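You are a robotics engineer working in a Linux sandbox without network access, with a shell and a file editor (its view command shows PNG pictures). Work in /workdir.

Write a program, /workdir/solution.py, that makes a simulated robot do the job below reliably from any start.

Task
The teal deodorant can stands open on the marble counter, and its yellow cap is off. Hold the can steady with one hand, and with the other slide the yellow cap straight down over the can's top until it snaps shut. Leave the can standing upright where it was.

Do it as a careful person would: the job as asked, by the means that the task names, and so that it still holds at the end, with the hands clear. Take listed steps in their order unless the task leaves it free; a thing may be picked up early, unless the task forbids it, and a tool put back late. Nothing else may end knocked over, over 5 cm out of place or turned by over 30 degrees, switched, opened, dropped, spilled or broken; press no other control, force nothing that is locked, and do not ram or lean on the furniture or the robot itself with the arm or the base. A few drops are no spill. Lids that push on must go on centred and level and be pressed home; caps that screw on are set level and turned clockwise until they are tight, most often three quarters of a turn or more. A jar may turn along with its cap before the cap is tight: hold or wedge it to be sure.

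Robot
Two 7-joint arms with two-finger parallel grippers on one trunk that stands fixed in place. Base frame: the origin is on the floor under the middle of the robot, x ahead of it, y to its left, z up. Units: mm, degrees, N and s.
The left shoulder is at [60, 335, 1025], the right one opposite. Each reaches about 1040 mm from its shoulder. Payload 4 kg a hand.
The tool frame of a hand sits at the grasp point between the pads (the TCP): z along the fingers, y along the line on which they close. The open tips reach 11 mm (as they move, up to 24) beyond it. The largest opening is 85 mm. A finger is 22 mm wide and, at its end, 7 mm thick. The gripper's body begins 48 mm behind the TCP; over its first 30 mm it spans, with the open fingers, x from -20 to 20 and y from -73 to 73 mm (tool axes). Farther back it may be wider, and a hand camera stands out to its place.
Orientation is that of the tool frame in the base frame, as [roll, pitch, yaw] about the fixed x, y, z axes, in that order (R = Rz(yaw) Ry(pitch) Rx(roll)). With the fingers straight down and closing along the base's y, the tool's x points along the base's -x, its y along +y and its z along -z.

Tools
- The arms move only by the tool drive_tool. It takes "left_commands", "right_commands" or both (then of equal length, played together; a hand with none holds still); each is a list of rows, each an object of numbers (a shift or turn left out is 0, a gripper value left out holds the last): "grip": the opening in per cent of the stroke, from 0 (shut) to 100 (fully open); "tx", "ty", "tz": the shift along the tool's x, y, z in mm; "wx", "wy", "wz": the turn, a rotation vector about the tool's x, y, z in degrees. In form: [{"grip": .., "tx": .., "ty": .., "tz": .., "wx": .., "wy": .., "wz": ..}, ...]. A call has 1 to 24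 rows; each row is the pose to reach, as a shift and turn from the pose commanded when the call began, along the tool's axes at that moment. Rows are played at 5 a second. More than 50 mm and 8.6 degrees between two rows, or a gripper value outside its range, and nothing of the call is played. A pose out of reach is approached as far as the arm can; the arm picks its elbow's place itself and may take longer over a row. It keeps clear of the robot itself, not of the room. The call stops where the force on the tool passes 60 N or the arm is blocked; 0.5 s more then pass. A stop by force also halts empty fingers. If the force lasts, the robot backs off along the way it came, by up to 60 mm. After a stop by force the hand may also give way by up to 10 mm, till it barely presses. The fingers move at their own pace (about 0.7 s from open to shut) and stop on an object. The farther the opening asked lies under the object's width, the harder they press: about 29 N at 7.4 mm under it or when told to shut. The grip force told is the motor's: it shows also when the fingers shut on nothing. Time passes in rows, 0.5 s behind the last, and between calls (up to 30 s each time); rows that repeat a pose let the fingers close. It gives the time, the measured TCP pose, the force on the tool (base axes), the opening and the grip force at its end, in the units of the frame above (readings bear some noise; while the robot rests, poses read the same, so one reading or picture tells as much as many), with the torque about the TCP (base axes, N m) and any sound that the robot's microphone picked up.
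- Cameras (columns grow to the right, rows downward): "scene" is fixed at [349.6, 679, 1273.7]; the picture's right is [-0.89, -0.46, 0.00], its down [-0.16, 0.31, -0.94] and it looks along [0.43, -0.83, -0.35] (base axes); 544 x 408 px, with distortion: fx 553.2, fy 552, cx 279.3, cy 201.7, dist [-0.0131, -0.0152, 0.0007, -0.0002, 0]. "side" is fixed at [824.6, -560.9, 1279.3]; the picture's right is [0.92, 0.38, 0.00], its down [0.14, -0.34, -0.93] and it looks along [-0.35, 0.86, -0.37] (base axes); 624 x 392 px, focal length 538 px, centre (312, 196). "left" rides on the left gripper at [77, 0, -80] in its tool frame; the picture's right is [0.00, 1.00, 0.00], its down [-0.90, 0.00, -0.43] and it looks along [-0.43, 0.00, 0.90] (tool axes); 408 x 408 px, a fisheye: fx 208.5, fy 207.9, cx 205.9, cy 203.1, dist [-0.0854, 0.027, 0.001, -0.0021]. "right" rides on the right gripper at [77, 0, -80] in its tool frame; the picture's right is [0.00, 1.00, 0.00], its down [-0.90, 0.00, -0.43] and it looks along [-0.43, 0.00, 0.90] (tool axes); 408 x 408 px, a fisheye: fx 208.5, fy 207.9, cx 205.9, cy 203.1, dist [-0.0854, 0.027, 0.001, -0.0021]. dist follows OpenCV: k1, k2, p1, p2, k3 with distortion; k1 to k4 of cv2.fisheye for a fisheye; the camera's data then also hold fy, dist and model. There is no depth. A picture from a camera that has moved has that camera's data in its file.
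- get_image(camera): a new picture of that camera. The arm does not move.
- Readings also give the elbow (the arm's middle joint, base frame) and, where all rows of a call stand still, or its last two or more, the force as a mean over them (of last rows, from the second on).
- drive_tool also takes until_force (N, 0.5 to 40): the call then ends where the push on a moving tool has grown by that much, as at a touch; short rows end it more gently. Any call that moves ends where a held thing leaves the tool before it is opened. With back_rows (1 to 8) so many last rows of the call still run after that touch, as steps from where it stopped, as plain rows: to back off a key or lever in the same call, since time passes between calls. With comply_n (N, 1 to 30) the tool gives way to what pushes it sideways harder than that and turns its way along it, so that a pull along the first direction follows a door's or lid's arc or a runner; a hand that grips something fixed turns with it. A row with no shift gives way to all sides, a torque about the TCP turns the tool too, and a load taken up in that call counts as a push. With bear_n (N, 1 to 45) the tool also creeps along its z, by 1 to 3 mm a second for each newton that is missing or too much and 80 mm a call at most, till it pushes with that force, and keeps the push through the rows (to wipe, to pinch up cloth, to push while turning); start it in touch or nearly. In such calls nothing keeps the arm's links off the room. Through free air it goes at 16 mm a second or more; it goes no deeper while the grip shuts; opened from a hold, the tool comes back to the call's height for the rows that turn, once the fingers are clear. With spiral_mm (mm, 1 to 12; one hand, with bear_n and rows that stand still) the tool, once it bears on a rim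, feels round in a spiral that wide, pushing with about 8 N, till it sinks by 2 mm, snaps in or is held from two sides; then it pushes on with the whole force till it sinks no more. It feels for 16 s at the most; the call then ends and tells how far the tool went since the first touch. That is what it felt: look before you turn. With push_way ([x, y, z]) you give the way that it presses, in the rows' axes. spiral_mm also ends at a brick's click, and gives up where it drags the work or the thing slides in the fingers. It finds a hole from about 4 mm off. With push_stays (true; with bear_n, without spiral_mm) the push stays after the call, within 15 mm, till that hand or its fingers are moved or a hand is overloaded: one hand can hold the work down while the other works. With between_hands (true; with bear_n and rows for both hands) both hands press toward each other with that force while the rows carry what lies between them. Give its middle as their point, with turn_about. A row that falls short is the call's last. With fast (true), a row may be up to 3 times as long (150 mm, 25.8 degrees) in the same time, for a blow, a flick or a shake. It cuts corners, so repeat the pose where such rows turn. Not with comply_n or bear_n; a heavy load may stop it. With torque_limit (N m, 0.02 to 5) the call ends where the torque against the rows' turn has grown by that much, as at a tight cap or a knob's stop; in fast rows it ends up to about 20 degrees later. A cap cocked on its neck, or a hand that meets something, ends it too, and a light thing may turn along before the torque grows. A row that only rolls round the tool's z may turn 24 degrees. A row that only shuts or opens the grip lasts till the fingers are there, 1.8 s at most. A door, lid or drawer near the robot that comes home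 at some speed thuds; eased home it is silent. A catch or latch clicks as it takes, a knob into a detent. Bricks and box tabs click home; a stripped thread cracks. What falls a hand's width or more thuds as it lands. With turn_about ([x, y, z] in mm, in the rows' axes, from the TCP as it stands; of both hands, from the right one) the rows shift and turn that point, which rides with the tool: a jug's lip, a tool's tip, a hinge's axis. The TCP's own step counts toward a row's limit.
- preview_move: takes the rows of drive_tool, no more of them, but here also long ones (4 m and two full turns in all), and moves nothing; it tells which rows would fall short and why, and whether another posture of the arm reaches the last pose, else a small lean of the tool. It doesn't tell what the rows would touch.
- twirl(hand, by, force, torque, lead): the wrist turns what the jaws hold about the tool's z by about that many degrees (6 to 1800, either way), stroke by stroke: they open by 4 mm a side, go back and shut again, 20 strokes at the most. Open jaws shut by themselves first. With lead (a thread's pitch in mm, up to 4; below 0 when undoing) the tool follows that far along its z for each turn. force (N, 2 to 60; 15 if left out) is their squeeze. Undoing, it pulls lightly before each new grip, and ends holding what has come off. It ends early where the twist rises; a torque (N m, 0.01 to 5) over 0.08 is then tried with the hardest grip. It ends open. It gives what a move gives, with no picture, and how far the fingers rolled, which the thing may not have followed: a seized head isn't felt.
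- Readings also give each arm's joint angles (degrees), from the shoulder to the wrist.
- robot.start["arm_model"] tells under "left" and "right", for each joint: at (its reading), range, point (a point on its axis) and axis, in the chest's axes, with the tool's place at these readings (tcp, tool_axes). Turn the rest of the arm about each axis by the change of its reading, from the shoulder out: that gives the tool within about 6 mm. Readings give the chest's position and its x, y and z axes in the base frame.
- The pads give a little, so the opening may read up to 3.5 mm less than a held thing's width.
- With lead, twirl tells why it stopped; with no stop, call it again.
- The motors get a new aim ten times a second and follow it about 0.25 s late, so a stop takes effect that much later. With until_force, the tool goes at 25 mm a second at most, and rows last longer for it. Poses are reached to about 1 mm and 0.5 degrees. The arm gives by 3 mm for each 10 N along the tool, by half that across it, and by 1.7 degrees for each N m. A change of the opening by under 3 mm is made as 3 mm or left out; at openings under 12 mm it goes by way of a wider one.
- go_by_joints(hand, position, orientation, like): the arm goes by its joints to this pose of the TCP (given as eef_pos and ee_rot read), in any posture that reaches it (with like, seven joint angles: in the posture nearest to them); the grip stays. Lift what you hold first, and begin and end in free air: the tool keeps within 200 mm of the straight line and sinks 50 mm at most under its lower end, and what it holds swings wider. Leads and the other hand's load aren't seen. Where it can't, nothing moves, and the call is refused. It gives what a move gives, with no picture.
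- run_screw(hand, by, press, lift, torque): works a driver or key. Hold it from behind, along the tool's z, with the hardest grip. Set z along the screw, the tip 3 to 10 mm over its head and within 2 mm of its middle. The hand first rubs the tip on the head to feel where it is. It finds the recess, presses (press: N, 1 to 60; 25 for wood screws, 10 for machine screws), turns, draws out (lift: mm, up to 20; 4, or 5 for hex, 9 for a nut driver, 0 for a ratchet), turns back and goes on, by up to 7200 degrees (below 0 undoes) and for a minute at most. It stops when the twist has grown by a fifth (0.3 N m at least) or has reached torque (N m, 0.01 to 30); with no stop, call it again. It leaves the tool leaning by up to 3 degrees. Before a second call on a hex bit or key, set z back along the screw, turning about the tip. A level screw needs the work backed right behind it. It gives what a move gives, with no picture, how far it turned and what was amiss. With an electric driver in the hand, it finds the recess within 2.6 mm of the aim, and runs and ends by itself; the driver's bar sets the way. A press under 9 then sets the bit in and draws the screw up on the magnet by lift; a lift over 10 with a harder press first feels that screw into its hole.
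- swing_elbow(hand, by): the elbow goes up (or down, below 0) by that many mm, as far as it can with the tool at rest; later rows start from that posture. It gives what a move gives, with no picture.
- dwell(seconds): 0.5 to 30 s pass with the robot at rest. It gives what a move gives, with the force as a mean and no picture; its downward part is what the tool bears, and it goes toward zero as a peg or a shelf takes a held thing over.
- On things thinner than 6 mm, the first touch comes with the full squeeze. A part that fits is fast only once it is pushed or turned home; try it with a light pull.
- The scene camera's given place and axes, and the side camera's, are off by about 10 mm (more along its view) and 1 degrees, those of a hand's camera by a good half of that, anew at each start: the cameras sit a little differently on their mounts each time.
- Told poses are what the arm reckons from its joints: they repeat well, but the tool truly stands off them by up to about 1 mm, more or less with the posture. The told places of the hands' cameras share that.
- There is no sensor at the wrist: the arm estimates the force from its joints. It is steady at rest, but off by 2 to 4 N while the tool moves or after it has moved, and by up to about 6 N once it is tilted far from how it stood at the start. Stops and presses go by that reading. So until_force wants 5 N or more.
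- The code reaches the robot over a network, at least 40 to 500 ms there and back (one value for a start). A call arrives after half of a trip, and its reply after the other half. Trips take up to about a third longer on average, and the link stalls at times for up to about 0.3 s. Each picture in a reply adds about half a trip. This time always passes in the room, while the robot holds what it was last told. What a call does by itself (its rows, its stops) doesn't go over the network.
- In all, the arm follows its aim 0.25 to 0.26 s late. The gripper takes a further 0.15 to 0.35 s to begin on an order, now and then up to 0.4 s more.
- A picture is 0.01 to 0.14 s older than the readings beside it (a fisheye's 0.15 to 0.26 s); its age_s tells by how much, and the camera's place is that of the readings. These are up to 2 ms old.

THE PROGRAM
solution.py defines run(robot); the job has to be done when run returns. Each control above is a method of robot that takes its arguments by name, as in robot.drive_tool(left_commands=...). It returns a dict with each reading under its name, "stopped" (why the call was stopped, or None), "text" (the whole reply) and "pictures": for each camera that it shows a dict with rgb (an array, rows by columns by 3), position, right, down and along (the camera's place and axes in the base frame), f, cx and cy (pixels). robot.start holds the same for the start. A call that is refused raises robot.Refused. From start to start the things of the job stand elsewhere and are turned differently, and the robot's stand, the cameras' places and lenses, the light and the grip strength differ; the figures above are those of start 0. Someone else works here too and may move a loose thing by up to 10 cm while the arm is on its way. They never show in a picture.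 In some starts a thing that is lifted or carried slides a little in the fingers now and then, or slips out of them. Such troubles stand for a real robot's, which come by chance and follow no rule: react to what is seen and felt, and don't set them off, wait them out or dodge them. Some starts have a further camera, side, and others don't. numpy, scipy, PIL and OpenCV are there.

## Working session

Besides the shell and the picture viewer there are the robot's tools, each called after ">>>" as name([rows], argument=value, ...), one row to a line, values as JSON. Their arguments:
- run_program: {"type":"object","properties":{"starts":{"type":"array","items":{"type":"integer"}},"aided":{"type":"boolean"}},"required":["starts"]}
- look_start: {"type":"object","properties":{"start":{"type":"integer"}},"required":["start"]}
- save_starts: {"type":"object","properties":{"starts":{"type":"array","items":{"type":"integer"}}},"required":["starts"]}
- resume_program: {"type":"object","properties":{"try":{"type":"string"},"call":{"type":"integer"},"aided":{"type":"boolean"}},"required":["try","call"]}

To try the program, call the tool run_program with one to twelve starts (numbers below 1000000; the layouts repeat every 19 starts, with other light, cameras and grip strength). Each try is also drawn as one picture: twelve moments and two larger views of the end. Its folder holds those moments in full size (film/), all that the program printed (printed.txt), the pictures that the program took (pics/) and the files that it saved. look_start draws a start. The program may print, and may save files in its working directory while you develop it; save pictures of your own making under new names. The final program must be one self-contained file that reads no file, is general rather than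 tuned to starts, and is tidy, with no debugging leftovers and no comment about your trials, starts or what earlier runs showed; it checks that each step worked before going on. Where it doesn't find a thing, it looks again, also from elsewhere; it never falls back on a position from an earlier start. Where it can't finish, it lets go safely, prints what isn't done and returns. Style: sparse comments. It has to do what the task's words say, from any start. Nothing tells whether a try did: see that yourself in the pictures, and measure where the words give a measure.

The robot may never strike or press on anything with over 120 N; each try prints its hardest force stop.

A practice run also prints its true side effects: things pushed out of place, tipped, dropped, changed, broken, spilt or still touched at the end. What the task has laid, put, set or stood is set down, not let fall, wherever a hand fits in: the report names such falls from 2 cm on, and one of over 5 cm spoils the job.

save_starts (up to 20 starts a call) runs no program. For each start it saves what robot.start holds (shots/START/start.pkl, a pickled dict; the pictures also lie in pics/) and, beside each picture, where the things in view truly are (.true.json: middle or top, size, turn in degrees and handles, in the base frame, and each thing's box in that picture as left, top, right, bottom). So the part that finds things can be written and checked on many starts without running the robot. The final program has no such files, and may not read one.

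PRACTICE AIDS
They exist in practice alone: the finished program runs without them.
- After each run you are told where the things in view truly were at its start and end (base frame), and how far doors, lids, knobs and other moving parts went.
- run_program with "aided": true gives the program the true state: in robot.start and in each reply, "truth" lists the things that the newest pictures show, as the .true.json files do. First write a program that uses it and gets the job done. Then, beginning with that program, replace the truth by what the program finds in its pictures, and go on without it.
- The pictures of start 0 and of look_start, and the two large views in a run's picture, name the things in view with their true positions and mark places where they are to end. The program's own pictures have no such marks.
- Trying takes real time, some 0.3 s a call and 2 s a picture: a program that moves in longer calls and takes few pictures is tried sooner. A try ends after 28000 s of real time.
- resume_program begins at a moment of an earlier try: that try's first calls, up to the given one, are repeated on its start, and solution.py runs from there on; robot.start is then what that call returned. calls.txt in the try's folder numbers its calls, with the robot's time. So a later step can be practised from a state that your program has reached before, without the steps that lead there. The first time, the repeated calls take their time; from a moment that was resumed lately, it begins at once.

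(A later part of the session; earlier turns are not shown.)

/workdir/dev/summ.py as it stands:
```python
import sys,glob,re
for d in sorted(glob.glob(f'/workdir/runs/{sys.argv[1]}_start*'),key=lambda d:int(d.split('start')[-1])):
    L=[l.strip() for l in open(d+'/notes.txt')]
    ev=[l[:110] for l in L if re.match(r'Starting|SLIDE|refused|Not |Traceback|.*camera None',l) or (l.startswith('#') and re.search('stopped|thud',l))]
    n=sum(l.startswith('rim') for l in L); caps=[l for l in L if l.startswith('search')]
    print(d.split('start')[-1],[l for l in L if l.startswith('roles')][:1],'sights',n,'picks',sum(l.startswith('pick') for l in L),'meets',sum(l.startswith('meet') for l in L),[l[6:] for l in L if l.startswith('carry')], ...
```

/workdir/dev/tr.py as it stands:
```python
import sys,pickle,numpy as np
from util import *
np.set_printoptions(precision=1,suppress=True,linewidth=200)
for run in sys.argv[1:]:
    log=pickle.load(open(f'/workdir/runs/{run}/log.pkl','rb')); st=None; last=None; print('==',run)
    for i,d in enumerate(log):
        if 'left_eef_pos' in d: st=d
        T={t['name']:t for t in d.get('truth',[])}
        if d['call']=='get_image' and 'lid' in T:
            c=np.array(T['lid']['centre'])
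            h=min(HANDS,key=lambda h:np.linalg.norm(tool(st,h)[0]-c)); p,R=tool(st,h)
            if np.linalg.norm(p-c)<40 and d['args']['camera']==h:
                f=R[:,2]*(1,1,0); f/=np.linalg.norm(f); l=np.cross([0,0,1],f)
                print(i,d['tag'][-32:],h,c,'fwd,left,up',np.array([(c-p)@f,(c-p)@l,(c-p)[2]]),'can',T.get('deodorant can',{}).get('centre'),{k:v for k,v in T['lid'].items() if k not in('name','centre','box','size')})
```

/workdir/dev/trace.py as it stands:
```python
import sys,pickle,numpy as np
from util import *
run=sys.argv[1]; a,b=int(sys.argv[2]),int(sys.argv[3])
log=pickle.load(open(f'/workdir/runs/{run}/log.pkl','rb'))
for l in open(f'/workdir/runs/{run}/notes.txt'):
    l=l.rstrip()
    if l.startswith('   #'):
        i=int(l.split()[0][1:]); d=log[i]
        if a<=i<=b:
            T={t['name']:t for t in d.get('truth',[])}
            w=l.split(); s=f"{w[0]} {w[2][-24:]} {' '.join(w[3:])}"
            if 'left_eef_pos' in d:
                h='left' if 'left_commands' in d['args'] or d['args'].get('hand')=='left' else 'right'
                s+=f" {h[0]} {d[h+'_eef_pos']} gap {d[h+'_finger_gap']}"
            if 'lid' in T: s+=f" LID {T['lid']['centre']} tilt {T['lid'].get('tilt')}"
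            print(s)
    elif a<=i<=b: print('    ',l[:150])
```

>>> run_program(starts=[35,36,37,38,39,40,41,42,43,44,45,46], aided=true)

```text
start 35: the program ran to its end; ended at 100 s after 77 calls; force stops 0; side effects: none; picture: runs/011_start35/film.png
truly, at the start (base frame, mm): deodorant can middle [843.0, 264.0, 877.0], turned 107.0 degrees; lid middle [760.0, -80.0, 821.0], turned -90.0 degrees
truly, at the end (base frame, mm): deodorant can middle [843.0, 264.0, 877.0], turned 107.0 degrees; lid middle [843.0, 264.0, 944.0], turned -101.0 degrees; rust remover trigger middle [933.0, -49.0, 1025.0], turned to -0.0 degrees (shut 0.0, open 20.0); rust remover middle [925.0, -85.0, 935.0], turned -102.0 degrees; surface cleaner middle [950.0, -220.0, 935.0], turned -108.0 degrees
truly, parts that move: glass cleaner trigger turns from 0 (shut) to 20 (open) degrees: -0 at the start, -0 to -0 on the way, -0 at the end; surface cleaner trigger turns from 0 (shut) to 20 (open) degrees: -0 at the start, -0 to -0 on the way, -0 at the end; room lights switch turns from -5 (shut) to 5 (open) degrees: 5 at the start, 5 to 5 on the way, 5 at the end; rust remover trigger turns from 0 (shut) to 20 (open) degrees: -0 at the start, -0 to -0 on the way, -0 at the end; top drawer unit drawer slides from 0 (shut) to 333 (open) mm: 0 at the start, 0 to 0 on the way, 0 at the end; second drawer unit drawer slides from 0 (shut) to 333 (open) mm: 0 at the start, 0 to 0 on the way, 0 at the end; left towel ring turns from 0 (shut) to 90 (open) degrees: 0 at the start, 0 to 0 on the way, 0 at the end; pop-up waste slides from 0 (shut) to 11 (open) mm: -0 at the start, -0 to -0 on the way, -0 at the end
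Done: the cap has snapped shut.

start 36: the program ran to its end; ended at 106 s after 78 calls; force stops 0; side effects: none; picture: runs/011_start36/film.png
truly, at the start (base frame, mm): deodorant can middle [854.0, 205.0, 877.0], turned -124.0 degrees; lid middle [760.0, -80.0, 821.0], turned -90.0 degrees
truly, at the end (base frame, mm): deodorant can middle [854.0, 205.0, 877.0], turned -124.0 degrees; lid middle [854.0, 205.0, 944.0], turned -105.0 degrees; rust remover trigger middle [933.0, -49.0, 1025.0], turned to -0.0 degrees (shut 0.0, open 20.0); rust remover middle [925.0, -85.0, 935.0], turned -102.0 degrees; surface cleaner trigger middle [961.0, -185.0, 1025.0], turned to -0.0 degrees (shut 0.0, open 20.0); surface cleaner middle [950.0, -220.0, 935.0], turned -108.0 degrees; sponge middle [1070.0, -130.0, 816.0]
truly, parts that move: glass cleaner trigger turns from 0 (shut) to 20 (open) degrees: -0 at the start, -0 to -0 on the way, -0 at the end; basin downlight switch turns from -5 (shut) to 5 (open) degrees: 5 at the start, 5 to 5 on the way, 5 at the end; room lights switch turns from -5 (shut) to 5 (open) degrees: 5 at the start, 5 to 5 on the way, 5 at the end; surface cleaner trigger turns from 0 (shut) to 20 (open) degrees: -0 at the start, -0 to -0 on the way, -0 at the end; rust remover trigger turns from 0 (shut) to 20 (open) degrees: -0 at the start, -0 to -0 on the way, -0 at the end; top drawer unit drawer slides from 0 (shut) to 333 (open) mm: 0 at the start, 0 to 0 on the way, 0 at the end; second drawer unit drawer slides from 0 (shut) to 333 (open) mm: 0 at the start, 0 to 0 on the way, 0 at the end; pop-up waste slides from 0 (shut) to 11 (open) mm: -0 at the start, -0 to -0 on the way, -0 at the end
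Done: the cap has snapped shut.

start 37: the program ran to its end; ended at 105 s after 82 calls; force stops 0; side effects: none; picture: runs/011_start37/film.png
truly, at the start (base frame, mm): deodorant can middle [832.0, 167.0, 877.0], turned 82.0 degrees
truly, at the end (base frame, mm): deodorant can middle [833.0, 168.0, 877.0], turned 83.0 degrees; lid middle [833.0, 168.0, 944.0], turned -59.0 degrees; rust remover trigger middle [933.0, -99.0, 1025.0], turned to -0.0 degrees (shut 0.0, open 20.0); rust remover middle [925.0, -135.0, 935.0], turned -102.0 degrees; surface cleaner trigger middle [961.0, -235.0, 1025.0], turned to -0.0 degrees (shut 0.0, open 20.0); surface cleaner middle [950.0, -270.0, 935.0], turned -108.0 degrees
truly, parts that move: surface cleaner trigger turns from 0 (shut) to 20 (open) degrees: -0 at the start, -0 to -0 on the way, -0 at the end; basin downlight switch turns from -5 (shut) to 5 (open) degrees: 5 at the start, 5 to 5 on the way, 5 at the end; room lights switch turns from -5 (shut) to 5 (open) degrees: 5 at the start, 5 to 5 on the way, 5 at the end; rust remover trigger turns from 0 (shut) to 20 (open) degrees: -0 at the start, -0 to -0 on the way, -0 at the end; glass cleaner trigger turns from 0 (shut) to 20 (open) degrees: -0 at the start, -0 to -0 on the way, -0 at the end; left towel ring turns from 0 (shut) to 90 (open) degrees: 0 at the start, 0 to 0 on the way, 0 at the end
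Done: the cap has snapped shut.

start 38: the program ran to its end; ended at 196 s after 131 calls; force stops 0; side effects: none; picture: runs/011_start38/film.png
truly, at the start (base frame, mm): deodorant can middle [733.0, 214.0, 877.0], turned -165.0 degrees
truly, at the end (base frame, mm): deodorant can middle [734.0, 215.0, 877.0], turned -165.0 degrees; lid middle [734.0, 215.0, 944.0], turned -47.0 degrees; rust remover trigger middle [883.0, -49.0, 1025.0], turned to -0.0 degrees (shut 0.0, open 20.0); rust remover middle [875.0, -85.0, 935.0], turned -102.0 degrees; surface cleaner trigger middle [911.0, -185.0, 1025.0], turned to -0.0 degrees (shut 0.0, open 20.0); surface cleaner middle [900.0, -220.0, 935.0], turned -108.0 degrees
truly, parts that move: glass cleaner trigger turns from 0 (shut) to 20 (open) degrees: -0 at the start, -0 to -0 on the way, -0 at the end; surface cleaner trigger turns from 0 (shut) to 20 (open) degrees: -0 at the start, -0 to -0 on the way, -0 at the end; rust remover trigger turns from 0 (shut) to 20 (open) degrees: -0 at the start, -0 to -0 on the way, -0 at the end; room lights switch turns from -5 (shut) to 5 (open) degrees: 5 at the start, 5 to 5 on the way, 5 at the end; left towel ring turns from 0 (shut) to 90 (open) degrees: 0 at the start, 0 to 0 on the way, 0 at the end; top drawer unit drawer slides from 0 (shut) to 333 (open) mm: 0 at the start, 0 to 0 on the way, 0 at the end; second drawer unit drawer slides from 0 (shut) to 333 (open) mm: 0 at the start, 0 to 0 on the way, 0 at the end
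Done: the cap has snapped shut.

start 39: the program ran to its end; ended at 92 s after 75 calls; force stops 0; side effects: none; picture: runs/011_start39/film.png
truly, at the start (base frame, mm): deodorant can middle [671.0, -112.0, 877.0], turned 54.0 degrees
truly, at the end (base frame, mm): deodorant can middle [671.0, -112.0, 877.0], turned 54.0 degrees; lid middle [671.0, -112.0, 944.0], turned -64.0 degrees; rust remover trigger middle [933.0, -49.0, 1025.0], turned to -0.0 degrees (shut 0.0, open 20.0); rust remover middle [925.0, -85.0, 935.0], turned -102.0 degrees; surface cleaner trigger middle [961.0, -185.0, 1025.0], turned to -0.0 degrees (shut 0.0, open 20.0); surface cleaner middle [950.0, -220.0, 935.0], turned -108.0 degrees; top drawer unit drawer middle [782.0, -263.0, 657.0], slid to 0.0 (shut 0.0, open 333.0); glass cleaner trigger middle [969.0, -329.0, 1025.0], turned to -0.0 degrees (shut 0.0, open 20.0); glass cleaner middle [950.0, -360.0, 935.0], turned -122.0 degrees
truly, parts that move: glass cleaner trigger turns from 0 (shut) to 20 (open) degrees: -0 at the start, -0 to -0 on the way, -0 at the end; basin downlight switch turns from -5 (shut) to 5 (open) degrees: 5 at the start, 5 to 5 on the way, 5 at the end; room lights switch turns from -5 (shut) to 5 (open) degrees: 5 at the start, 5 to 5 on the way, 5 at the end; surface cleaner trigger turns from 0 (shut) to 20 (open) degrees: -0 at the start, -0 to -0 on the way, -0 at the end; rust remover trigger turns from 0 (shut) to 20 (open) degrees: -0 at the start, -0 to -0 on the way, -0 at the end; top drawer unit drawer slides from 0 (shut) to 333 (open) mm: 0 at the start, 0 to 0 on the way, 0 at the end; second drawer unit drawer slides from 0 (shut) to 333 (open) mm: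 0 at the start, 0 to 0 on the way, 0 at the end
Done: the cap has snapped shut.

start 40: the program ran to its end; ended at 102 s after 76 calls; force stops 0; side effects: none; picture: runs/011_start40/film.png
truly, at the start (base frame, mm): deodorant can middle [802.0, 63.0, 877.0], turned -123.0 degrees
truly, at the end (base frame, mm): deodorant can middle [802.0, 63.0, 877.0], turned -123.0 degrees; lid middle [802.0, 63.0, 944.0], turned -62.0 degrees; rust remover trigger middle [983.0, -49.0, 1025.0], turned to -0.0 degrees (shut 0.0, open 20.0); rust remover middle [975.0, -85.0, 935.0], turned -102.0 degrees; surface cleaner trigger middle [1011.0, -185.0, 1025.0], turned to -0.0 degrees (shut 0.0, open 20.0); surface cleaner middle [1000.0, -220.0, 935.0], turned -108.0 degrees; glass cleaner trigger middle [1019.0, -329.0, 1025.0], turned to -0.0 degrees (shut 0.0, open 20.0); top drawer unit drawer middle [832.0, -263.0, 657.0], slid to 0.0 (shut 0.0, open 333.0); glass cleaner middle [1000.0, -360.0, 935.0], turned -122.0 degrees
truly, parts that move: basin downlight switch turns from -5 (shut) to 5 (open) degrees: 5 at the start, 5 to 5 on the way, 5 at the end; glass cleaner trigger turns from 0 (shut) to 20 (open) degrees: -0 at the start, -0 to -0 on the way, -0 at the end; surface cleaner trigger turns from 0 (shut) to 20 (open) degrees: -0 at the start, -0 to -0 on the way, -0 at the end; rust remover trigger turns from 0 (shut) to 20 (open) degrees: -0 at the start, -0 to -0 on the way, -0 at the end; top drawer unit drawer slides from 0 (shut) to 333 (open) mm: 0 at the start, 0 to 0 on the way, 0 at the end; second drawer unit drawer slides from 0 (shut) to 333 (open) mm: 0 at the start, 0 to 0 on the way, 0 at the end
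Done: the cap has snapped shut.

start 41: the program ran to its end; ended at 112 s after 79 calls; force stops 0; side effects: none; picture: runs/011_start41/film.png
truly, at the start (base frame, mm): deodorant can middle [799.0, 169.0, 877.0], turned -11.0 degrees
truly, at the end (base frame, mm): deodorant can middle [799.0, 168.0, 877.0], turned -11.0 degrees; lid middle [799.0, 168.0, 944.0], turned -59.0 degrees; rust remover trigger middle [983.0, -49.0, 1025.0], turned to -0.0 degrees (shut 0.0, open 20.0); rust remover middle [975.0, -85.0, 935.0], turned -102.0 degrees; surface cleaner trigger middle [1011.0, -185.0, 1025.0], turned to -0.0 degrees (shut 0.0, open 20.0); surface cleaner middle [1000.0, -220.0, 935.0], turned -108.0 degrees
truly, parts that move: basin downlight switch turns from -5 (shut) to 5 (open) degrees: 5 at the start, 5 to 5 on the way, 5 at the end; glass cleaner trigger turns from 0 (shut) to 20 (open) degrees: -0 at the start, -0 to -0 on the way, -0 at the end; surface cleaner trigger turns from 0 (shut) to 20 (open) degrees: -0 at the start, -0 to -0 on the way, -0 at the end; rust remover trigger turns from 0 (shut) to 20 (open) degrees: -0 at the start, -0 to -0 on the way, -0 at the end; top drawer unit drawer slides from 0 (shut) to 333 (open) mm: 0 at the start, 0 to 0 on the way, 0 at the end; second drawer unit drawer slides from 0 (shut) to 333 (open) mm: 0 at the start, 0 to 0 on the way, 0 at the end
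Done: the cap has snapped shut.

start 42: the program ran to its end; ended at 92 s after 75 calls; force stops 0; side effects: none; picture: runs/011_start42/film.png
truly, at the start (base frame, mm): deodorant can middle [707.0, 40.0, 877.0], turned -67.0 degrees
truly, at the end (base frame, mm): deodorant can middle [707.0, 40.0, 877.0], turned -67.0 degrees; lid middle [707.0, 40.0, 944.0], turned -55.0 degrees; rust remover trigger middle [983.0, -49.0, 1025.0], turned to -0.0 degrees (shut 0.0, open 20.0); rust remover middle [975.0, -85.0, 935.0], turned -102.0 degrees; surface cleaner trigger middle [1011.0, -185.0, 1025.0], turned to -0.0 degrees (shut 0.0, open 20.0); surface cleaner middle [1000.0, -220.0, 935.0], turned -108.0 degrees
truly, parts that move: surface cleaner trigger turns from 0 (shut) to 20 (open) degrees: -0 at the start, -0 to -0 on the way, -0 at the end; rust remover trigger turns from 0 (shut) to 20 (open) degrees: -0 at the start, -0 to -0 on the way, -0 at the end; top drawer unit drawer slides from 0 (shut) to 333 (open) mm: 0 at the start, 0 to 0 on the way, 0 at the end; glass cleaner trigger turns from 0 (shut) to 20 (open) degrees: -0 at the start, -0 to -0 on the way, -0 at the end; second drawer unit drawer slides from 0 (shut) to 333 (open) mm: 0 at the start, 0 to 0 on the way, 0 at the end
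Done: the cap has snapped shut.

start 43: the program ran to its end; ended at 89 s after 76 calls; force stops 0; side effects: none; picture: runs/011_start43/film.png
truly, at the start (base frame, mm): deodorant can middle [668.0, 32.0, 877.0], turned 4.0 degrees
truly, at the end (base frame, mm): deodorant can middle [670.0, 33.0, 877.0], turned 4.0 degrees; lid middle [670.0, 33.0, 944.0], turned -67.0 degrees; rust remover trigger middle [933.0, -49.0, 1025.0], turned to -0.0 degrees (shut 0.0, open 20.0); rust remover middle [925.0, -85.0, 935.0], turned -102.0 degrees; surface cleaner trigger middle [961.0, -185.0, 1025.0], turned to -0.0 degrees (shut 0.0, open 20.0); surface cleaner middle [950.0, -220.0, 935.0], turned -108.0 degrees
truly, parts that move: glass cleaner trigger turns from 0 (shut) to 20 (open) degrees: -0 at the start, -0 to -0 on the way, -0 at the end; basin downlight switch turns from -5 (shut) to 5 (open) degrees: 5 at the start, 5 to 5 on the way, 5 at the end; surface cleaner trigger turns from 0 (shut) to 20 (open) degrees: -0 at the start, -0 to -0 on the way, -0 at the end; room lights switch turns from -5 (shut) to 5 (open) degrees: 5 at the start, 5 to 5 on the way, 5 at the end; rust remover trigger turns from 0 (shut) to 20 (open) degrees: -0 at the start, -0 to -0 on the way, -0 at the end; top drawer unit drawer slides from 0 (shut) to 333 (open) mm: 0 at the start, 0 to 0 on the way, 0 at the end; second drawer unit drawer slides from 0 (shut) to 333 (open) mm: 0 at the start, 0 to 0 on the way, 0 at the end
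Done: the cap has snapped shut.

start 44: the program ran to its end; ended at 90 s after 79 calls; force stops 0; side effects: none; picture: runs/011_start44/film.png
truly, at the start (base frame, mm): deodorant can middle [794.0, 57.0, 877.0], turned 140.0 degrees
truly, at the end (base frame, mm): deodorant can middle [794.0, 56.0, 877.0], turned 140.0 degrees; lid middle [794.0, 56.0, 944.0], turned -57.0 degrees; rust remover trigger middle [933.0, -99.0, 1025.0], turned to -0.0 degrees (shut 0.0, open 20.0); rust remover middle [925.0, -135.0, 935.0], turned -102.0 degrees; surface cleaner trigger middle [961.0, -235.0, 1025.0], turned to -0.0 degrees (shut 0.0, open 20.0); surface cleaner middle [950.0, -270.0, 935.0], turned -108.0 degrees; glass cleaner trigger middle [969.0, -379.0, 1025.0], turned to -0.0 degrees (shut 0.0, open 20.0); sponge middle [1070.0, -180.0, 816.0]
truly, parts that move: glass cleaner trigger turns from 0 (shut) to 20 (open) degrees: -0 at the start, -0 to -0 on the way, -0 at the end; surface cleaner trigger turns from 0 (shut) to 20 (open) degrees: -0 at the start, -0 to -0 on the way, -0 at the end; basin downlight switch turns from -5 (shut) to 5 (open) degrees: 5 at the start, 5 to 5 on the way, 5 at the end; room lights switch turns from -5 (shut) to 5 (open) degrees: 5 at the start, 5 to 5 on the way, 5 at the end; rust remover trigger turns from 0 (shut) to 20 (open) degrees: -0 at the start, -0 to -0 on the way, -0 at the end; top drawer unit drawer slides from 0 (shut) to 333 (open) mm: 0 at the start, 0 to 0 on the way, 0 at the end; second drawer unit drawer slides from 0 (shut) to 333 (open) mm: 0 at the start, 0 to 0 on the way, 0 at the end
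Done: the cap has snapped shut.

start 45: the program ran to its end; ended at 107 s after 81 calls; force stops 0; side effects: none; picture: runs/011_start45/film.png
truly, at the start (base frame, mm): deodorant can middle [733.0, 41.0, 877.0], turned -141.0 degrees; lid middle [710.0, -80.0, 821.0], turned -90.0 degrees
truly, at the end (base frame, mm): deodorant can middle [734.0, 42.0, 877.0], turned -140.0 degrees; lid middle [734.0, 42.0, 944.0], turned -81.0 degrees; rust remover trigger middle [883.0, -49.0, 1025.0], turned to -0.0 degrees (shut 0.0, open 20.0); rust remover middle [875.0, -85.0, 935.0], turned -102.0 degrees; surface cleaner trigger middle [911.0, -185.0, 1025.0], turned to -0.0 degrees (shut 0.0, open 20.0); surface cleaner middle [900.0, -220.0, 935.0], turned -108.0 degrees; glass cleaner trigger middle [919.0, -329.0, 1025.0], turned to -0.0 degrees (shut 0.0, open 20.0); glass cleaner middle [900.0, -360.0, 935.0], turned -122.0 degrees; top drawer unit drawer middle [732.0, -263.0, 657.0], slid to 0.0 (shut 0.0, open 333.0); sponge middle [1020.0, -130.0, 816.0]
truly, parts that move: glass cleaner trigger turns from 0 (shut) to 20 (open) degrees: -0 at the start, -0 to -0 on the way, -0 at the end; surface cleaner trigger turns from 0 (shut) to 20 (open) degrees: -0 at the start, -0 to -0 on the way, -0 at the end; room lights switch turns from -5 (shut) to 5 (open) degrees: 5 at the start, 5 to 5 on the way, 5 at the end; rust remover trigger turns from 0 (shut) to 20 (open) degrees: -0 at the start, -0 to -0 on the way, -0 at the end; top drawer unit drawer slides from 0 (shut) to 333 (open) mm: 0 at the start, 0 to 0 on the way, 0 at the end; second drawer unit drawer slides from 0 (shut) to 333 (open) mm: 0 at the start, 0 to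 0 on the way, 0 at the end
Done: the cap has snapped shut.

start 46: the program ran to its end; ended at 89 s after 81 calls; force stops 0; side effects: none; picture: runs/011_start46/film.png
truly, at the start (base frame, mm): deodorant can middle [688.0, 46.0, 877.0], turned 51.0 degrees
truly, at the end (base frame, mm): deodorant can middle [688.0, 46.0, 877.0], turned 51.0 degrees; lid middle [688.0, 46.0, 944.0], turned -54.0 degrees; rust remover trigger middle [933.0, -99.0, 1025.0], turned to -0.0 degrees (shut 0.0, open 20.0); rust remover middle [925.0, -135.0, 935.0], turned -102.0 degrees; surface cleaner trigger middle [961.0, -235.0, 1025.0], turned to -0.0 degrees (shut 0.0, open 20.0); surface cleaner middle [950.0, -270.0, 935.0], turned -108.0 degrees
truly, parts that move: basin downlight switch turns from -5 (shut) to 5 (open) degrees: 5 at the start, 5 to 5 on the way, 5 at the end; room lights switch turns from -5 (shut) to 5 (open) degrees: 5 at the start, 5 to 5 on the way, 5 at the end; surface cleaner trigger turns from 0 (shut) to 20 (open) degrees: -0 at the start, -0 to -0 on the way, -0 at the end; glass cleaner trigger turns from 0 (shut) to 20 (open) degrees: -0 at the start, -0 to -0 on the way, -0 at the end; rust remover trigger turns from 0 (shut) to 20 (open) degrees: -0 at the start, -0 to -0 on the way, -0 at the end; second drawer unit drawer slides from 0 (shut) to 333 (open) mm: 0 at the start, 0 to 0 on the way, 0 at the end
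Done: the cap has snapped shut.
```

```bash
cd /workdir/dev && python summ.py 011
```

```text
35 ['roles left False 8.7'] sights 6 picks 1 meets 1 ['False'] ['press 15.0 4.8 13.0 True'] 
      SLIDE [-1.9  0.  -4.5] 
      SLIDE [ 1.6 -0.  -5.5]
36 ['roles left False 2.9'] sights 6 picks 1 meets 1 ['False'] ['press 15.0 3.8 13.0 True'] 
      SLIDE [ 3.   0.  -1.1] 
      SLIDE [-0.5 -0.  -3.4]
37 ['roles right True 0.6'] sights 5 picks 1 meets 2 ['True'] ['press 15.0 1.6 8.8 True'] 
      SLIDE [ 1.7  0.  -3.3]
38 ['roles right True 0.4'] sights 6 picks 2 meets 2 ['True', 'True'] ['press 33.0 4.9 24.0 True'] 
      #46 drive_tool attempt>bring_cap>carry>move>go 76.8 stopped in row 7 (right hand): the held thing left the too 
      Starting over: the right hand fell 85 mm short (stopped in row 7 (right hand): the held thing left the tool; t 
      SLIDE [-1.6  0.  -3.5] 
      SLIDE [ 0.2 -0.  -4.8] 
      SLIDE [ 2.3 -0.  -3.7]
39 ['roles left False 10.8'] sights 5 picks 1 meets 1 ['False'] ['press 18.0 4.5 14.6 True'] 
      SLIDE [ 1.8  0.  -3.3]
40 ['roles right True 0.4'] sights 5 picks 1 meets 1 ['True'] ['press 18.0 4.0 11.8 True'] 
      SLIDE [ 2.3 -0.  -4. ]
41 ['roles right True 0.4'] sights 5 picks 1 meets 1 ['True'] ['press 15.0 2.8 11.4 True'] 
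      SLIDE [ 2.3  0.  -3.4]
42 ['roles right True 0.3'] sights 5 picks 1 meets 1 ['False'] ['press 15.0 3.5 11.6 True'] 
      SLIDE [ 0.4  0.  -3.4]
43 ['roles right True 0.3'] sights 5 picks 1 meets 1 ['False'] ['press 15.0 4.3 12.3 True'] 
      SLIDE [ 2.2 -0.  -4. ]
44 ['roles right True 0.4'] sights 5 picks 1 meets 1 ['True'] ['press 18.0 3.7 13.7 True'] 
      SLIDE [ 2.2 -0.  -3.2]
45 ['roles right True 0.4'] sights 6 picks 1 meets 1 ['True'] ['press 18.0 4.1 12.9 True'] 
      SLIDE [ 2.7 -0.  -3.8]
46 ['roles right True 0.3'] sights 6 picks 1 meets 1 ['True'] ['press 15.0 5.1 12.4 True'] 
      SLIDE [ 0.6  0.  -4.9]
```

```bash
cd /workdir/dev && python trace.py 011_start38 30 135 | cut -c1-190
```

```text
#30 attempt>take_cap>move>go 57.5 r [570.4, -136.8, 1011.5] gap 85.3 LID [710.0, -80.0, 821.0] tilt 0
#31 attempt>take_cap>move>go 58.5 r [571.9, -134.6, 1009.7] gap 85.3 LID [710.0, -80.0, 821.0] tilt 0
#32 attempt>take_cap>move>go 59.6 r [571.6, -137.3, 1010.1] gap 85.3 LID [710.0, -80.0, 821.0] tilt 0
#33 ap>close_in>unmoved>look  LID [710.0, -80.0, 821.0] tilt 0
#34 ap>close_in>unmoved>look  LID [710.0, -80.0, 821.0] tilt 0
     can None
     cap [711.7 -79.3 800. ]
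#35 ake_cap>close_in>move>go 63.4 r [624.7, -110.5, 864.4] gap 85.3 LID [710.0, -80.0, 821.0] tilt 0
#36 ap>close_in>unmoved>look  LID [710.0, -80.0, 821.0] tilt 0
#37 ap>close_in>unmoved>look  LID [710.0, -80.0, 821.0] tilt 0
     can None
     cap [711.3 -79.1 800. ]
#38 ake_cap>close_in>move>go 66.5 r [668.0, -95.1, 845.1] gap 85.3 LID [710.0, -80.0, 821.0] tilt 0
#39 ap>close_in>unmoved>look  LID [710.0, -80.0, 821.0] tilt 0
#40 ap>close_in>unmoved>look  LID [710.0, -80.0, 821.0] tilt 0
     can None
     cap [711.  -79.5 800. ]
#41 ake_cap>close_in>move>go 69.8 r [711.5, -79.5, 827.4] gap 85.3 LID [710.0, -80.0, 821.0] tilt 0
#42 >take_cap>watch_cap>look  LID [710.0, -80.0, 821.0] tilt 0
     watch [-0.8  0.5 -0.9] 1.0 gap 85.3
#43 attempt>take_cap>grip 72.5 r [711.1, -79.6, 828.4] gap 44.7 LID [711.0, -81.0, 821.0] tilt 0
#44 >take_cap>watch_cap>look  LID [711.0, -81.0, 821.0] tilt 0
     watch [ 3.9 -0.4 -6.3] 0.97 gap 44.7
     carry True
#45 >bring_cap>carry>move>go 74.5 r [711.0, -79.8, 851.8] gap 44.7 LID [711.0, -81.0, 845.0] tilt 0
#46 >bring_cap>carry>move>go 76.8 stopped in row 7 (right hand): the held thing left the tool; the commanded pose is now the measured one r [688.2, 47.9, 852.6] gap 34.5 LID [676.0, -2.0, 82
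     Starting over: the right hand fell 85 mm short (stopped in row 7 (right hand): the held thing left the tool; the commanded pose is now the measured on
#47 elease_cap>withdraw>grip 78.7 r [688.2, 47.9, 852.7] gap 68.4 LID [676.0, -2.0, 821.0] tilt 0
#48 ap>withdraw>rise>move>go 81.0 r [687.8, 47.9, 1010.1] gap 68.4 LID [676.0, -2.0, 821.0] tilt 0
#49 ase_cap>withdraw>move>go 82.7 r [644.5, 92.0, 1010.2] gap 68.4 LID [676.0, -2.0, 821.0] tilt 0
#50 elease_cap>withdraw>grip 84.5 r [644.9, 91.6, 1010.1] gap 85.3 LID [676.0, -2.0, 821.0] tilt 0
#51 let_go>withdraw>grip 86.5 l [731.9, 213.8, 858.4] gap 68.4 LID [676.0, -2.0, 821.0] tilt 0
#52 go>withdraw>rise>move>go 88.8 l [732.3, 213.8, 1010.3] gap 68.4 LID [676.0, -2.0, 821.0] tilt 0
#53 let_go>withdraw>move>go 91.0 l [613.9, 305.2, 1009.4] gap 68.4 LID [676.0, -2.0, 821.0] tilt 0
#54 let_go>withdraw>grip 92.9 l [614.1, 304.9, 1009.5] gap 85.3 LID [676.0, -2.0, 821.0] tilt 0
#55 attempt>search>move>go 94.6 l [539.9, 331.3, 1060.1] gap 85.3 LID [676.0, -2.0, 821.0] tilt 0
#56 attempt>search>move>go 99.1 r [540.7, -330.4, 1059.0] gap 85.3 LID [676.0, -2.0, 821.0] tilt 0
#57 attempt>search>look  LID [676.0, -2.0, 821.0] tilt 0
#58 attempt>search>look  LID [676.0, -2.0, 821.0] tilt 0
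     search [734.9 215.3 800. ] [678.7   0.6 800. ]
     roles right True 0.4
     meet 54 -38.0 0.4
#59 attempt>hold_can>move>go 105.4 r [646.8, 94.1, 1010.3] gap 85.3 LID [676.0, -2.0, 821.0] tilt 0
#60 attempt>hold_can>move>go 107.2 l [616.5, 306.9, 1009.8] gap 85.3 LID [676.0, -2.0, 821.0] tilt 0
#61 an>close_in>unmoved>look  LID [676.0, -2.0, 821.0] tilt 0
#62 an>close_in>unmoved>look  LID [676.0, -2.0, 821.0] tilt 0
     can [733.9 215.4 800. ]
     cap [678.3  -1.9 800. ]
#63 old_can>close_in>move>go 111.2 l [654.8, 277.4, 866.5] gap 85.3 LID [676.0, -2.0, 821.0] tilt 0
#64 an>close_in>unmoved>look  LID [676.0, -2.0, 821.0] tilt 0
#65 an>close_in>unmoved>look  LID [676.0, -2.0, 821.0] tilt 0
     can [733.4 213.7 800. ]
     cap [678.1  -5.6 800. ]
#66 old_can>close_in>move>go 114.6 l [694.3, 244.3, 862.4] gap 85.3 LID [676.0, -2.0, 821.0] tilt 0
#67 an>close_in>unmoved>look  LID [676.0, -2.0, 821.0] tilt 0
#68 an>close_in>unmoved>look  LID [676.0, -2.0, 821.0] tilt 0
     can [733.1 213.5 800. ]
     cap [677.5  -5.2 800. ]
#69 old_can>close_in>move>go 118.4 l [732.9, 213.8, 857.6] gap 85.3 LID [676.0, -2.0, 821.0] tilt 0
#70 attempt>hold_can>look  LID [676.0, -2.0, 821.0] tilt 0
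#71 attempt>hold_can>grip 121.1 l [732.8, 213.7, 857.4] gap 47.6 LID [676.0, -2.0, 821.0] tilt 0
#72 attempt>hold_can>look  LID [676.0, -2.0, 821.0] tilt 0
#73 attempt>hold_can>look  LID [676.0, -2.0, 821.0] tilt 0
     held [(array([732.8, 213.2, 800.1]), np.float64(0.61)), (array([735.7, 217.3, 800.6]), np.float64(0.7))]
     pick 30 0.0
#74 attempt>take_cap>move>go 125.0 r [548.2, -80.0, 1009.8] gap 85.3 LID [676.0, -2.0, 821.0] tilt 0
#75 ap>close_in>unmoved>look  LID [676.0, -2.0, 821.0] tilt 0
#76 ap>close_in>unmoved>look  LID [676.0, -2.0, 821.0] tilt 0
     can None
     cap [677.3  -1.4 800. ]
#77 ake_cap>close_in>move>go 128.8 r [596.1, -48.0, 864.4] gap 85.3 LID [676.0, -2.0, 821.0] tilt 0
#78 ap>close_in>unmoved>look  LID [676.0, -2.0, 821.0] tilt 0
#79 ap>close_in>unmoved>look  LID [676.0, -2.0, 821.0] tilt 0
     can None
     cap [677.   -1.1 800. ]
#80 ake_cap>close_in>move>go 131.8 r [637.6, -24.4, 845.7] gap 85.3 LID [676.0, -2.0, 821.0] tilt 0
#81 ap>close_in>unmoved>look  LID [676.0, -2.0, 821.0] tilt 0
#82 ap>close_in>unmoved>look  LID [676.0, -2.0, 821.0] tilt 0
     can None
     cap [676.8  -1.3 800. ]
#83 ake_cap>close_in>move>go 135.1 r [676.8, -1.2, 826.9] gap 85.3 LID [676.0, -2.0, 821.0] tilt 0
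#84 >take_cap>watch_cap>look  LID [676.0, -2.0, 821.0] tilt 0
     watch [-0.3  0.3  0.1] 1.0 gap 85.3
#85 attempt>take_cap>grip 138.0 r [676.7, -1.4, 827.4] gap 44.1 LID [677.0, -2.0, 821.0] tilt 0
#86 >take_cap>watch_cap>look  LID [677.0, -2.0, 821.0] tilt 0
     watch [ 4.3 -0.2 -5.1] 1.0 gap 44.1
     carry True
#87 >bring_cap>carry>move>go 140.0 r [676.2, -1.4, 851.5] gap 44.1 LID [676.0, -2.0, 846.0] tilt 0
#88 >bring_cap>carry>move>go 142.5 r [674.5, 131.7, 851.7] gap 44.1 LID [672.0, 128.0, 846.0] tilt 1
#89 ttempt>lower_cap>move>go 145.1 r [693.9, 161.6, 997.6] gap 44.1 LID [692.0, 158.0, 992.0] tilt 1
#90 check_cap>watch_cap>look  LID [691.0, 158.0, 991.0] tilt 1
     watch [ 0.5 -0.3 -5.3] 0.99 gap 44.1
     SLIDE [-1.6  0.  -3.5]
#91 attempt>lower_cap>go 148.1 r [735.1, 216.4, 996.1] gap 44.1 LID [730.0, 210.0, 991.0] tilt 2
#92 check_cap>watch_cap>look  LID [730.0, 210.0, 991.0] tilt 2
     watch [-0.1 -0.  -3.2] 0.97 gap 44.1
     SLIDE [ 0.2 -0.  -4.8]
#93 lower_cap>sight_cap>look  LID [730.0, 210.0, 991.0] tilt 2
     rim [ -3.4  -3.3 169.3] [-1.3 -1.6 57.3] 0.89
#94 attempt>lower_cap>go 150.5 r [738.9, 221.2, 996.5] gap 44.1 LID [734.0, 215.0, 991.0] tilt 1
#95 check_cap>watch_cap>look  LID [734.0, 215.0, 992.0] tilt 0
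     watch [ 5.3 -0.5 -4. ] 0.99 gap 44.1
#96 lower_cap>sight_cap>look  LID [734.0, 215.0, 992.0] tilt 0
     rim [ -0.4   0.7 169.8] [ 0.9  1.1 57.3] 0.88
#97 attempt>lower_cap>go 153.2 r [738.9, 220.0, 983.2] gap 45.5 LID [734.0, 213.0, 978.0] tilt 2
#98 check_cap>watch_cap>look  LID [733.0, 214.0, 978.0] tilt 2
     watch [2.1 0.1 0.3] 0.99 gap 45.5
     SLIDE [ 2.3 -0.  -3.7]
#99 lower_cap>sight_cap>look  LID [733.0, 214.0, 978.0] tilt 2
     rim [  0.3  -0.1 156.2] [-0.8 -1.6 57.3] 0.95
#100 attempt>lower_cap>go 156.2 r [738.8, 220.9, 971.4] gap 46.4 LID [733.0, 214.0, 967.0] tilt 0
#101 check_cap>watch_cap>look  LID [733.0, 214.0, 967.0] tilt 0
     watch [ 1.9 -0.2  0.8] 0.99 gap 46.4
#102 lower_cap>sight_cap>look  LID [733.0, 214.0, 967.0] tilt 0
     rim [  0.2  -0.6 144.7] [ 0.1  0.5 57.3] 0.97
#103 attempt>lower_cap>go 159.0 r [738.4, 221.6, 961.3] gap 46.4 LID [733.0, 215.0, 956.0] tilt 0
#104 check_cap>watch_cap>look  LID [733.0, 214.0, 956.0] tilt 0
     watch [ 1.9 -0.6  0.6] 0.99 gap 46.4
#105 lower_cap>sight_cap>look  LID [733.0, 214.0, 956.0] tilt 0
     rim [ -0.7  -0.1 134.5] [ 0.4  0.2 57.3] 0.85
#106 attempt>lower_cap>go 161.9 r [738.6, 222.2, 953.3] gap 46.4 LID [733.0, 215.0, 948.0] tilt 0
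#107 check_cap>watch_cap>look  LID [733.0, 215.0, 948.0] tilt 0
     watch [ 2.5 -0.3  0.6] 0.99 gap 46.4
#108 lower_cap>sight_cap>look  LID [734.0, 215.0, 948.0] tilt 0
     rim [ -0.4   0.9 126.4] [-0.4 -0.3 57.3] 0.8
#109 attempt>press>go 164.4 r [739.0, 221.7, 950.8] gap 46.4 LID [734.0, 215.0, 946.0] tilt 0
     press 3.0 2.5 0.2 False
#110 attempt>press>go 165.5 r [738.9, 222.1, 950.9] gap 46.4 LID [733.0, 214.0, 946.0] tilt 4
     press 6.0 2.4 3.3 False
#111 attempt>press>go 166.6 r [739.1, 222.2, 949.7] gap 46.4 LID [733.0, 214.0, 945.0] tilt 4
     press 9.0 3.6 5.6 False
#112 attempt>press>go 167.6 r [739.3, 222.3, 949.5] gap 46.4 LID [733.0, 214.0, 945.0] tilt 4
     press 12.0 3.8 8.0 False
#113 attempt>press>go 168.7 r [739.2, 222.2, 949.5] gap 46.4 LID [733.0, 214.0, 945.0] tilt 4
     press 15.0 3.8 10.4 False
#114 attempt>press>go 169.8 r [739.2, 222.2, 949.5] gap 46.4 LID [733.0, 214.0, 945.0] tilt 4
     press 18.0 3.8 12.8 False
#115 attempt>press>go 170.9 r [739.3, 222.3, 949.5] gap 46.4 LID [733.0, 214.0, 945.0] tilt 4
     press 21.0 3.8 14.9 False
#116 attempt>press>go 172.0 r [739.3, 222.4, 949.5] gap 46.4 LID [733.0, 214.0, 945.0] tilt 4
     press 24.0 3.8 17.5 False
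#117 attempt>press>go 173.1 r [739.3, 222.5, 949.5] gap 46.4 LID [733.0, 214.0, 945.0] tilt 4
     press 27.0 3.8 20.0 False
#118 attempt>press>go 174.2 r [739.4, 222.6, 949.4] gap 46.4 LID [733.0, 214.0, 945.0] tilt 4
     press 30.0 3.9 22.3 False
#119 attempt>press>go 175.2 heard: snap r [739.7, 222.7, 948.4] gap 46.4 LID [734.0, 215.0, 944.0] tilt 2
     press 33.0 4.9 24.0 True
#120 attempt>press>go 177.9 r [739.7, 222.1, 948.5] gap 46.4 LID [734.0, 214.0, 944.0] tilt 0
#121 elease_cap>withdraw>grip 179.8 r [739.2, 221.9, 948.5] gap 68.4 LID [734.0, 215.0, 944.0] tilt 0
#122 ap>withdraw>rise>move>go 181.3 r [739.1, 222.0, 1010.0] gap 68.4 LID [734.0, 215.0, 944.0] tilt 0
#123 ase_cap>withdraw>move>go 183.7 r [645.0, 91.6, 1010.0] gap 68.4 LID [734.0, 214.0, 944.0] tilt 0
#124 elease_cap>withdraw>grip 185.7 r [645.0, 91.9, 1010.0] gap 85.3 LID [734.0, 215.0, 944.0] tilt 0
#125 mpt>let_go>withdraw>grip 187.5 l [732.8, 213.6, 857.6] gap 68.4 LID [734.0, 215.0, 944.0] tilt 0
#126 go>withdraw>rise>move>go 189.8 l [732.7, 213.6, 1011.0] gap 68.4 LID [734.0, 215.0, 944.0] tilt 0
#127 >let_go>withdraw>move>go 191.9 l [615.1, 306.6, 1008.7] gap 68.4 LID [734.0, 215.0, 944.0] tilt 0
#128 >let_go>withdraw>move>go 192.9 l [614.9, 305.4, 1010.2] gap 68.4 LID [734.0, 215.0, 944.0] tilt 0
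#129 mpt>let_go>withdraw>grip 194.9 l [614.9, 305.6, 1010.3] gap 85.3 LID [734.0, 215.0, 944.0] tilt 0
#130 attempt>looks_shut>look  LID [734.0, 215.0, 944.0] tilt 0
#131 attempt>looks_shut>look  LID [734.0, 215.0, 944.0] tilt 0
     end [(array([  1.7,   2.5, 125.3]), array([-0.4, -0. , 57.3]), np.float64(0.98)), (array([  1.2,   1.2, 121.5]), array([-0.1,  0.7, 57.3]), np.float64
     Done: the cap has snapped shut.
```

```bash
cd /workdir/dev && python tr.py 011_start40 011_start35 | cut -c1-170; grep -E "^(watch|SLIDE|rim)" ../runs/011_start40/notes.txt; grep -E "^(watch|SLIDE|rim)" ../runs/011_start35/notes.txt
```

```text
== 011_start40
38 attempt>take_cap>watch_cap>look right [810. -80. 821.] fwd,left,up [ 0.5  1.5 -5.5] can [802.0, 63.0, 877.0] {'yaw': -90.0, 'tilt': 0, 'foot_top_z': [800.0, 843.0]}
40 attempt>take_cap>watch_cap>look right [811. -81. 821.] fwd,left,up [ 1.1  0.1 -6.1] can [802.0, 63.0, 877.0] {'yaw': -90.0, 'tilt': 0, 'foot_top_z': [800.0, 843.0]}
44 wer_cap>check_cap>watch_cap>look right [760.  15. 992.] fwd,left,up [ 0.7  0.4 -5.7] can [802.0, 63.0, 877.0] {'yaw': -62.0, 'tilt': 0, 'foot_top_z': [971.0, 1014.0]}
46 ght_cap>check_cap>watch_cap>look right [803.  64. 990.] fwd,left,up [ 0.9  0.2 -6.3] can [802.0, 63.0, 877.0] {'yaw': -62.0, 'tilt': 0, 'foot_top_z': [969.0, 1012.0]}
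49 ght_cap>check_cap>watch_cap>look right [801.  62. 978.] fwd,left,up [ 0.9  0.8 -4.9] can [802.0, 63.0, 877.0] {'yaw': -62.0, 'tilt': 1, 'foot_top_z': [956.0, 1000.0]}
52 ght_cap>check_cap>watch_cap>look right [802.  62. 966.] fwd,left,up [ 0.8  0.5 -5.4] can [802.0, 63.0, 877.0] {'yaw': -62.0, 'tilt': 0, 'foot_top_z': [944.0, 987.0]}
55 ght_cap>check_cap>watch_cap>look right [802.  62. 956.] fwd,left,up [ 0.9  0.6 -5.2] can [802.0, 63.0, 877.0] {'yaw': -62.0, 'tilt': 0, 'foot_top_z': [934.0, 977.0]}
58 ght_cap>check_cap>watch_cap>look right [803.  62. 948.] fwd,left,up [ 0.8 -0.  -5.6] can [802.0, 63.0, 877.0] {'yaw': -62.0, 'tilt': 1, 'foot_top_z': [926.0, 970.0]}
== 011_start35
23 attempt>take_cap>watch_cap>look left [760. -80. 821.] fwd,left,up [-0.4 -1.6 -6.3] can [843.0, 264.0, 877.0] {'yaw': -90.0, 'tilt': 0, 'foot_top_z': [800.0, 843.0]}
25 attempt>take_cap>watch_cap>look left [761. -79. 822.] fwd,left,up [ 0.5 -0.2 -5.2] can [843.0, 264.0, 877.0] {'yaw': -89.0, 'tilt': 0, 'foot_top_z': [800.0, 843.0]}
29 t>hold_can>close_in>unmoved>look left [ 774.  349. 1005.] fwd,left,up [-2.1  0.7 -5.6] can [843.0, 264.0, 877.0] {'yaw': -102.0, 'tilt': 3, 'foot_top_z': [982.0, 1028.
32 t>hold_can>close_in>unmoved>look left [ 774.  349. 1005.] fwd,left,up [-2.2  0.6 -5.7] can [843.0, 264.0, 877.0] {'yaw': -102.0, 'tilt': 3, 'foot_top_z': [982.0, 1028.
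35 t>hold_can>close_in>unmoved>look left [ 774.  349. 1005.] fwd,left,up [-2.1  0.6 -5.6] can [843.0, 264.0, 877.0] {'yaw': -102.0, 'tilt': 3, 'foot_top_z': [982.0, 1028.
41 attempt>hold_can>look left [ 774.  349. 1005.] fwd,left,up [-2.2  0.6 -5.6] can [843.0, 264.0, 877.0] {'yaw': -102.0, 'tilt': 3, 'foot_top_z': [982.0, 1028.0]}
43 wer_cap>check_cap>watch_cap>look left [794. 313. 991.] fwd,left,up [-4.4 -0.2 -5.9] can [843.0, 264.0, 877.0] {'yaw': -101.0, 'tilt': 4, 'foot_top_z': [968.0, 1015.0]}
45 ght_cap>check_cap>watch_cap>look left [844. 264. 991.] fwd,left,up [-4.4  0.1 -6.2] can [843.0, 264.0, 877.0] {'yaw': -101.0, 'tilt': 4, 'foot_top_z': [967.0, 1015.0]}
48 ght_cap>check_cap>watch_cap>look left [842. 265. 978.] fwd,left,up [-4.7  0.1 -5.4] can [843.0, 264.0, 877.0] {'yaw': -101.0, 'tilt': 4, 'foot_top_z': [954.0, 1002.0]}
51 ght_cap>check_cap>watch_cap>look left [843. 264. 977.] fwd,left,up [-4.1  0.4 -6.5] can [843.0, 264.0, 877.0] {'yaw': -101.0, 'tilt': 1, 'foot_top_z': [956.0, 999.0]}
54 ght_cap>check_cap>watch_cap>look left [843. 264. 966.] fwd,left,up [-4.1  0.4 -5.6] can [843.0, 264.0, 877.0] {'yaw': -101.0, 'tilt': 1, 'foot_top_z': [944.0, 987.0]}
57 ght_cap>check_cap>watch_cap>look left [843. 265. 956.] fwd,left,up [-4.2 -0.2 -5.5] can [843.0, 264.0, 877.0] {'yaw': -101.0, 'tilt': 1, 'foot_top_z': [934.0, 977.0]}
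60 ght_cap>check_cap>watch_cap>look left [843. 264. 949.] fwd,left,up [-3.8  0.1 -5.9] can [843.0, 264.0, 877.0] {'yaw': -101.0, 'tilt': 0, 'foot_top_z': [927.0, 971.0]}
watch [1.4 0.5 0.2] 0.96 gap 85.2
watch [ 4.2 -0.4 -3.9] 1.0 gap 45.6
watch [ 4.1 -0.1 -3.7] 1.0 gap 45.6
watch [ 3.9 -0.3 -4. ] 0.99 gap 45.6
rim [  0.3   2.  169. ] [ 0.7  0.8 57.3] 0.91
watch [ 0.  -0.6  0.1] 0.99 gap 47.2
SLIDE [ 2.3 -0.  -4. ]
rim [ -1.    0.3 156.5] [-0.6 -0.8 57.3] 0.74
watch [-0.2 -0.6 -0.7] 0.99 gap 47.6
rim [ -0.5   0.2 144.4] [-0.1  0.2 57.3] 0.88
watch [-0.4 -0.8 -0.2] 0.99 gap 47.6
rim [ -0.4  -0.1 134.3] [ 0.1  0.5 57.3] 0.8
watch [-0.5 -0.7  0.3] 0.99 gap 47.6
rim [  0.1   0.7 127.1] [-0.1 -0.3 57.3] 0.9
watch [ 1.4 -0.8 -3. ] 1.0 gap 85.3
watch [ 4.7  0.8 -5.3] 1.0 gap 44.8
watch [-0.1  0.3 -5.4] 0.99 gap 44.4
SLIDE [-1.9  0.  -4.5]
watch [ 5.1  0.3 -5.8] 1.0 gap 44.4
rim [  1.   -0.9 169.6] [ 0.3 -0.1 57.3] 1.0
watch [ 2.1 -0.1 -2.3] 0.96 gap 46.1
rim [ -0.7   2.4 156.9] [ 2.8 -2.5 57.2] 0.7
watch [ 1.  -0.5 -2.3] 0.99 gap 46.8
SLIDE [ 1.6 -0.  -5.5]
rim [  0.1   0.5 155.7] [ 0.2 -0.9 57.3] 0.64
watch [ 1.3 -0.1 -0.7] 0.99 gap 46.8
rim [  0.1  -0.2 144.1] [-0.2  0.1 57.3] 0.47
watch [ 1.2 -0.2 -1. ] 0.99 gap 46.8
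rim [  0.6   0.8 133.8] [-0.1  0.3 57.3] 0.56
watch [ 1.2 -0.1 -1.1] 0.99 gap 46.8
rim [  0.3  -0.  127. ] [ 0.2  0.3 57.3] 0.68
```

```bash
cd /workdir/dev && python trace.py 011_start37 1 34 | cut -c1-170
```

```text
#1 _run_code>unfold 5.2 l [679.7, 430.2, 1124.8] gap 85.1
#2 _run_code>unfold 10.8 l [540.2, 329.9, 1059.8] gap 85.1
#3 unfold>move>go 11.8 l [540.0, 330.0, 1060.2] gap 85.1
#4 _run_code>unfold 17.2 r [680.6, -430.2, 1124.4] gap 85.1 LID [760.0, -130.0, 821.0] tilt 0
#5 _run_code>unfold 22.7 r [539.6, -330.1, 1060.0] gap 85.1 LID [760.0, -130.0, 821.0] tilt 0
#6 unfold>move>go 23.8 r [539.6, -330.0, 1060.1] gap 85.1 LID [760.0, -130.0, 821.0] tilt 0
#7 _run_code>calibrate  LID [760.0, -130.0, 821.0] tilt 0
     left camera [ 3.1 -4.7 -2.6]
#8 _run_code>calibrate  LID [760.0, -130.0, 821.0] tilt 0
     right camera [ 1.9 -2.   3.4]
#9 attempt>search>move>go 25.6 l [539.6, 330.0, 1060.1] gap 85.1 LID [760.0, -130.0, 821.0] tilt 0
#10 attempt>search>move>go 26.4 r [540.6, -329.4, 1060.1] gap 85.1 LID [760.0, -130.0, 821.0] tilt 0
#11 attempt>search>look  LID [760.0, -130.0, 821.0] tilt 0
#12 attempt>search>look  LID [760.0, -130.0, 821.0] tilt 0
     search [827.8 172.1 800. ] [ 760.5 -124.4  800. ]
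     roles right True 0.6
     meet 45 -47.0 0.6
#13 attempt>hold_can>move>go 31.9 r [723.1, 64.3, 1008.5] gap 85.1 LID [760.0, -130.0, 821.0] tilt 0
#14 attempt>hold_can>move>go 32.8 r [721.7, 66.9, 1010.4] gap 85.1 LID [760.0, -130.0, 821.0] tilt 0
#15 attempt>hold_can>move>go 35.0 l [726.0, 281.7, 1009.9] gap 85.1 LID [760.0, -130.0, 821.0] tilt 0
#16 an>close_in>unmoved>look  LID [760.0, -130.0, 821.0] tilt 0
#17 an>close_in>unmoved>look  LID [760.0, -130.0, 821.0] tilt 0
     can [831.3 169.8 800. ]
     cap [ 767.1 -140.1  800. ]
     meet 45 -47.0 0.7
#18 attempt>hold_can>move>go 36.8 r [725.3, 63.4, 1009.9] gap 85.1 LID [760.0, -130.0, 821.0] tilt 0
#19 attempt>hold_can>move>go 37.7 l [729.0, 279.4, 1010.0] gap 85.1 LID [760.0, -130.0, 821.0] tilt 0
#20 an>close_in>unmoved>look  LID [760.0, -130.0, 821.0] tilt 0
#21 an>close_in>unmoved>look  LID [760.0, -130.0, 821.0] tilt 0
     can [830.9 169.6 800. ]
     cap [ 767.9 -142.3  800. ]
#22 old_can>close_in>move>go 40.8 l [764.1, 243.5, 867.1] gap 85.1 LID [760.0, -130.0, 821.0] tilt 0
#23 old_can>close_in>move>go 41.6 l [762.9, 241.7, 866.5] gap 85.1 LID [760.0, -130.0, 821.0] tilt 0
#24 an>close_in>unmoved>look  LID [760.0, -130.0, 821.0] tilt 0
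#25 an>close_in>unmoved>look  LID [760.0, -130.0, 821.0] tilt 0
     can [831.1 168.5 800. ]
     cap [ 764.5 -137.8  800. ]
#26 old_can>close_in>move>go 44.1 l [796.6, 204.7, 861.8] gap 85.1 LID [760.0, -130.0, 821.0] tilt 0
#27 an>close_in>unmoved>look  LID [760.0, -130.0, 821.0] tilt 0
#28 an>close_in>unmoved>look  LID [760.0, -130.0, 821.0] tilt 0
     can [831.1 168.6 800. ]
     cap [ 763.8 -136.7  800. ]
#29 old_can>close_in>move>go 47.0 l [831.7, 168.3, 858.4] gap 85.1 LID [760.0, -130.0, 821.0] tilt 0
#30 attempt>hold_can>look  LID [760.0, -130.0, 821.0] tilt 0
#31 attempt>hold_can>grip 49.1 l [831.7, 168.8, 858.8] gap 47.5 LID [760.0, -130.0, 821.0] tilt 0
#32 attempt>hold_can>look  LID [760.0, -130.0, 821.0] tilt 0
#33 attempt>hold_can>look  LID [760.0, -130.0, 821.0] tilt 0
     held [(array([833.5, 168. , 798.2]), np.float64(0.58)), (array([830.7, 169.3, 799.7]), np.float64(0.61))]
     pick 15 0.0
#34 attempt>take_cap>move>go 52.6 r [618.7, -176.1, 1010.6] gap 85.1 LID [760.0, -130.0, 821.0] tilt 0
```

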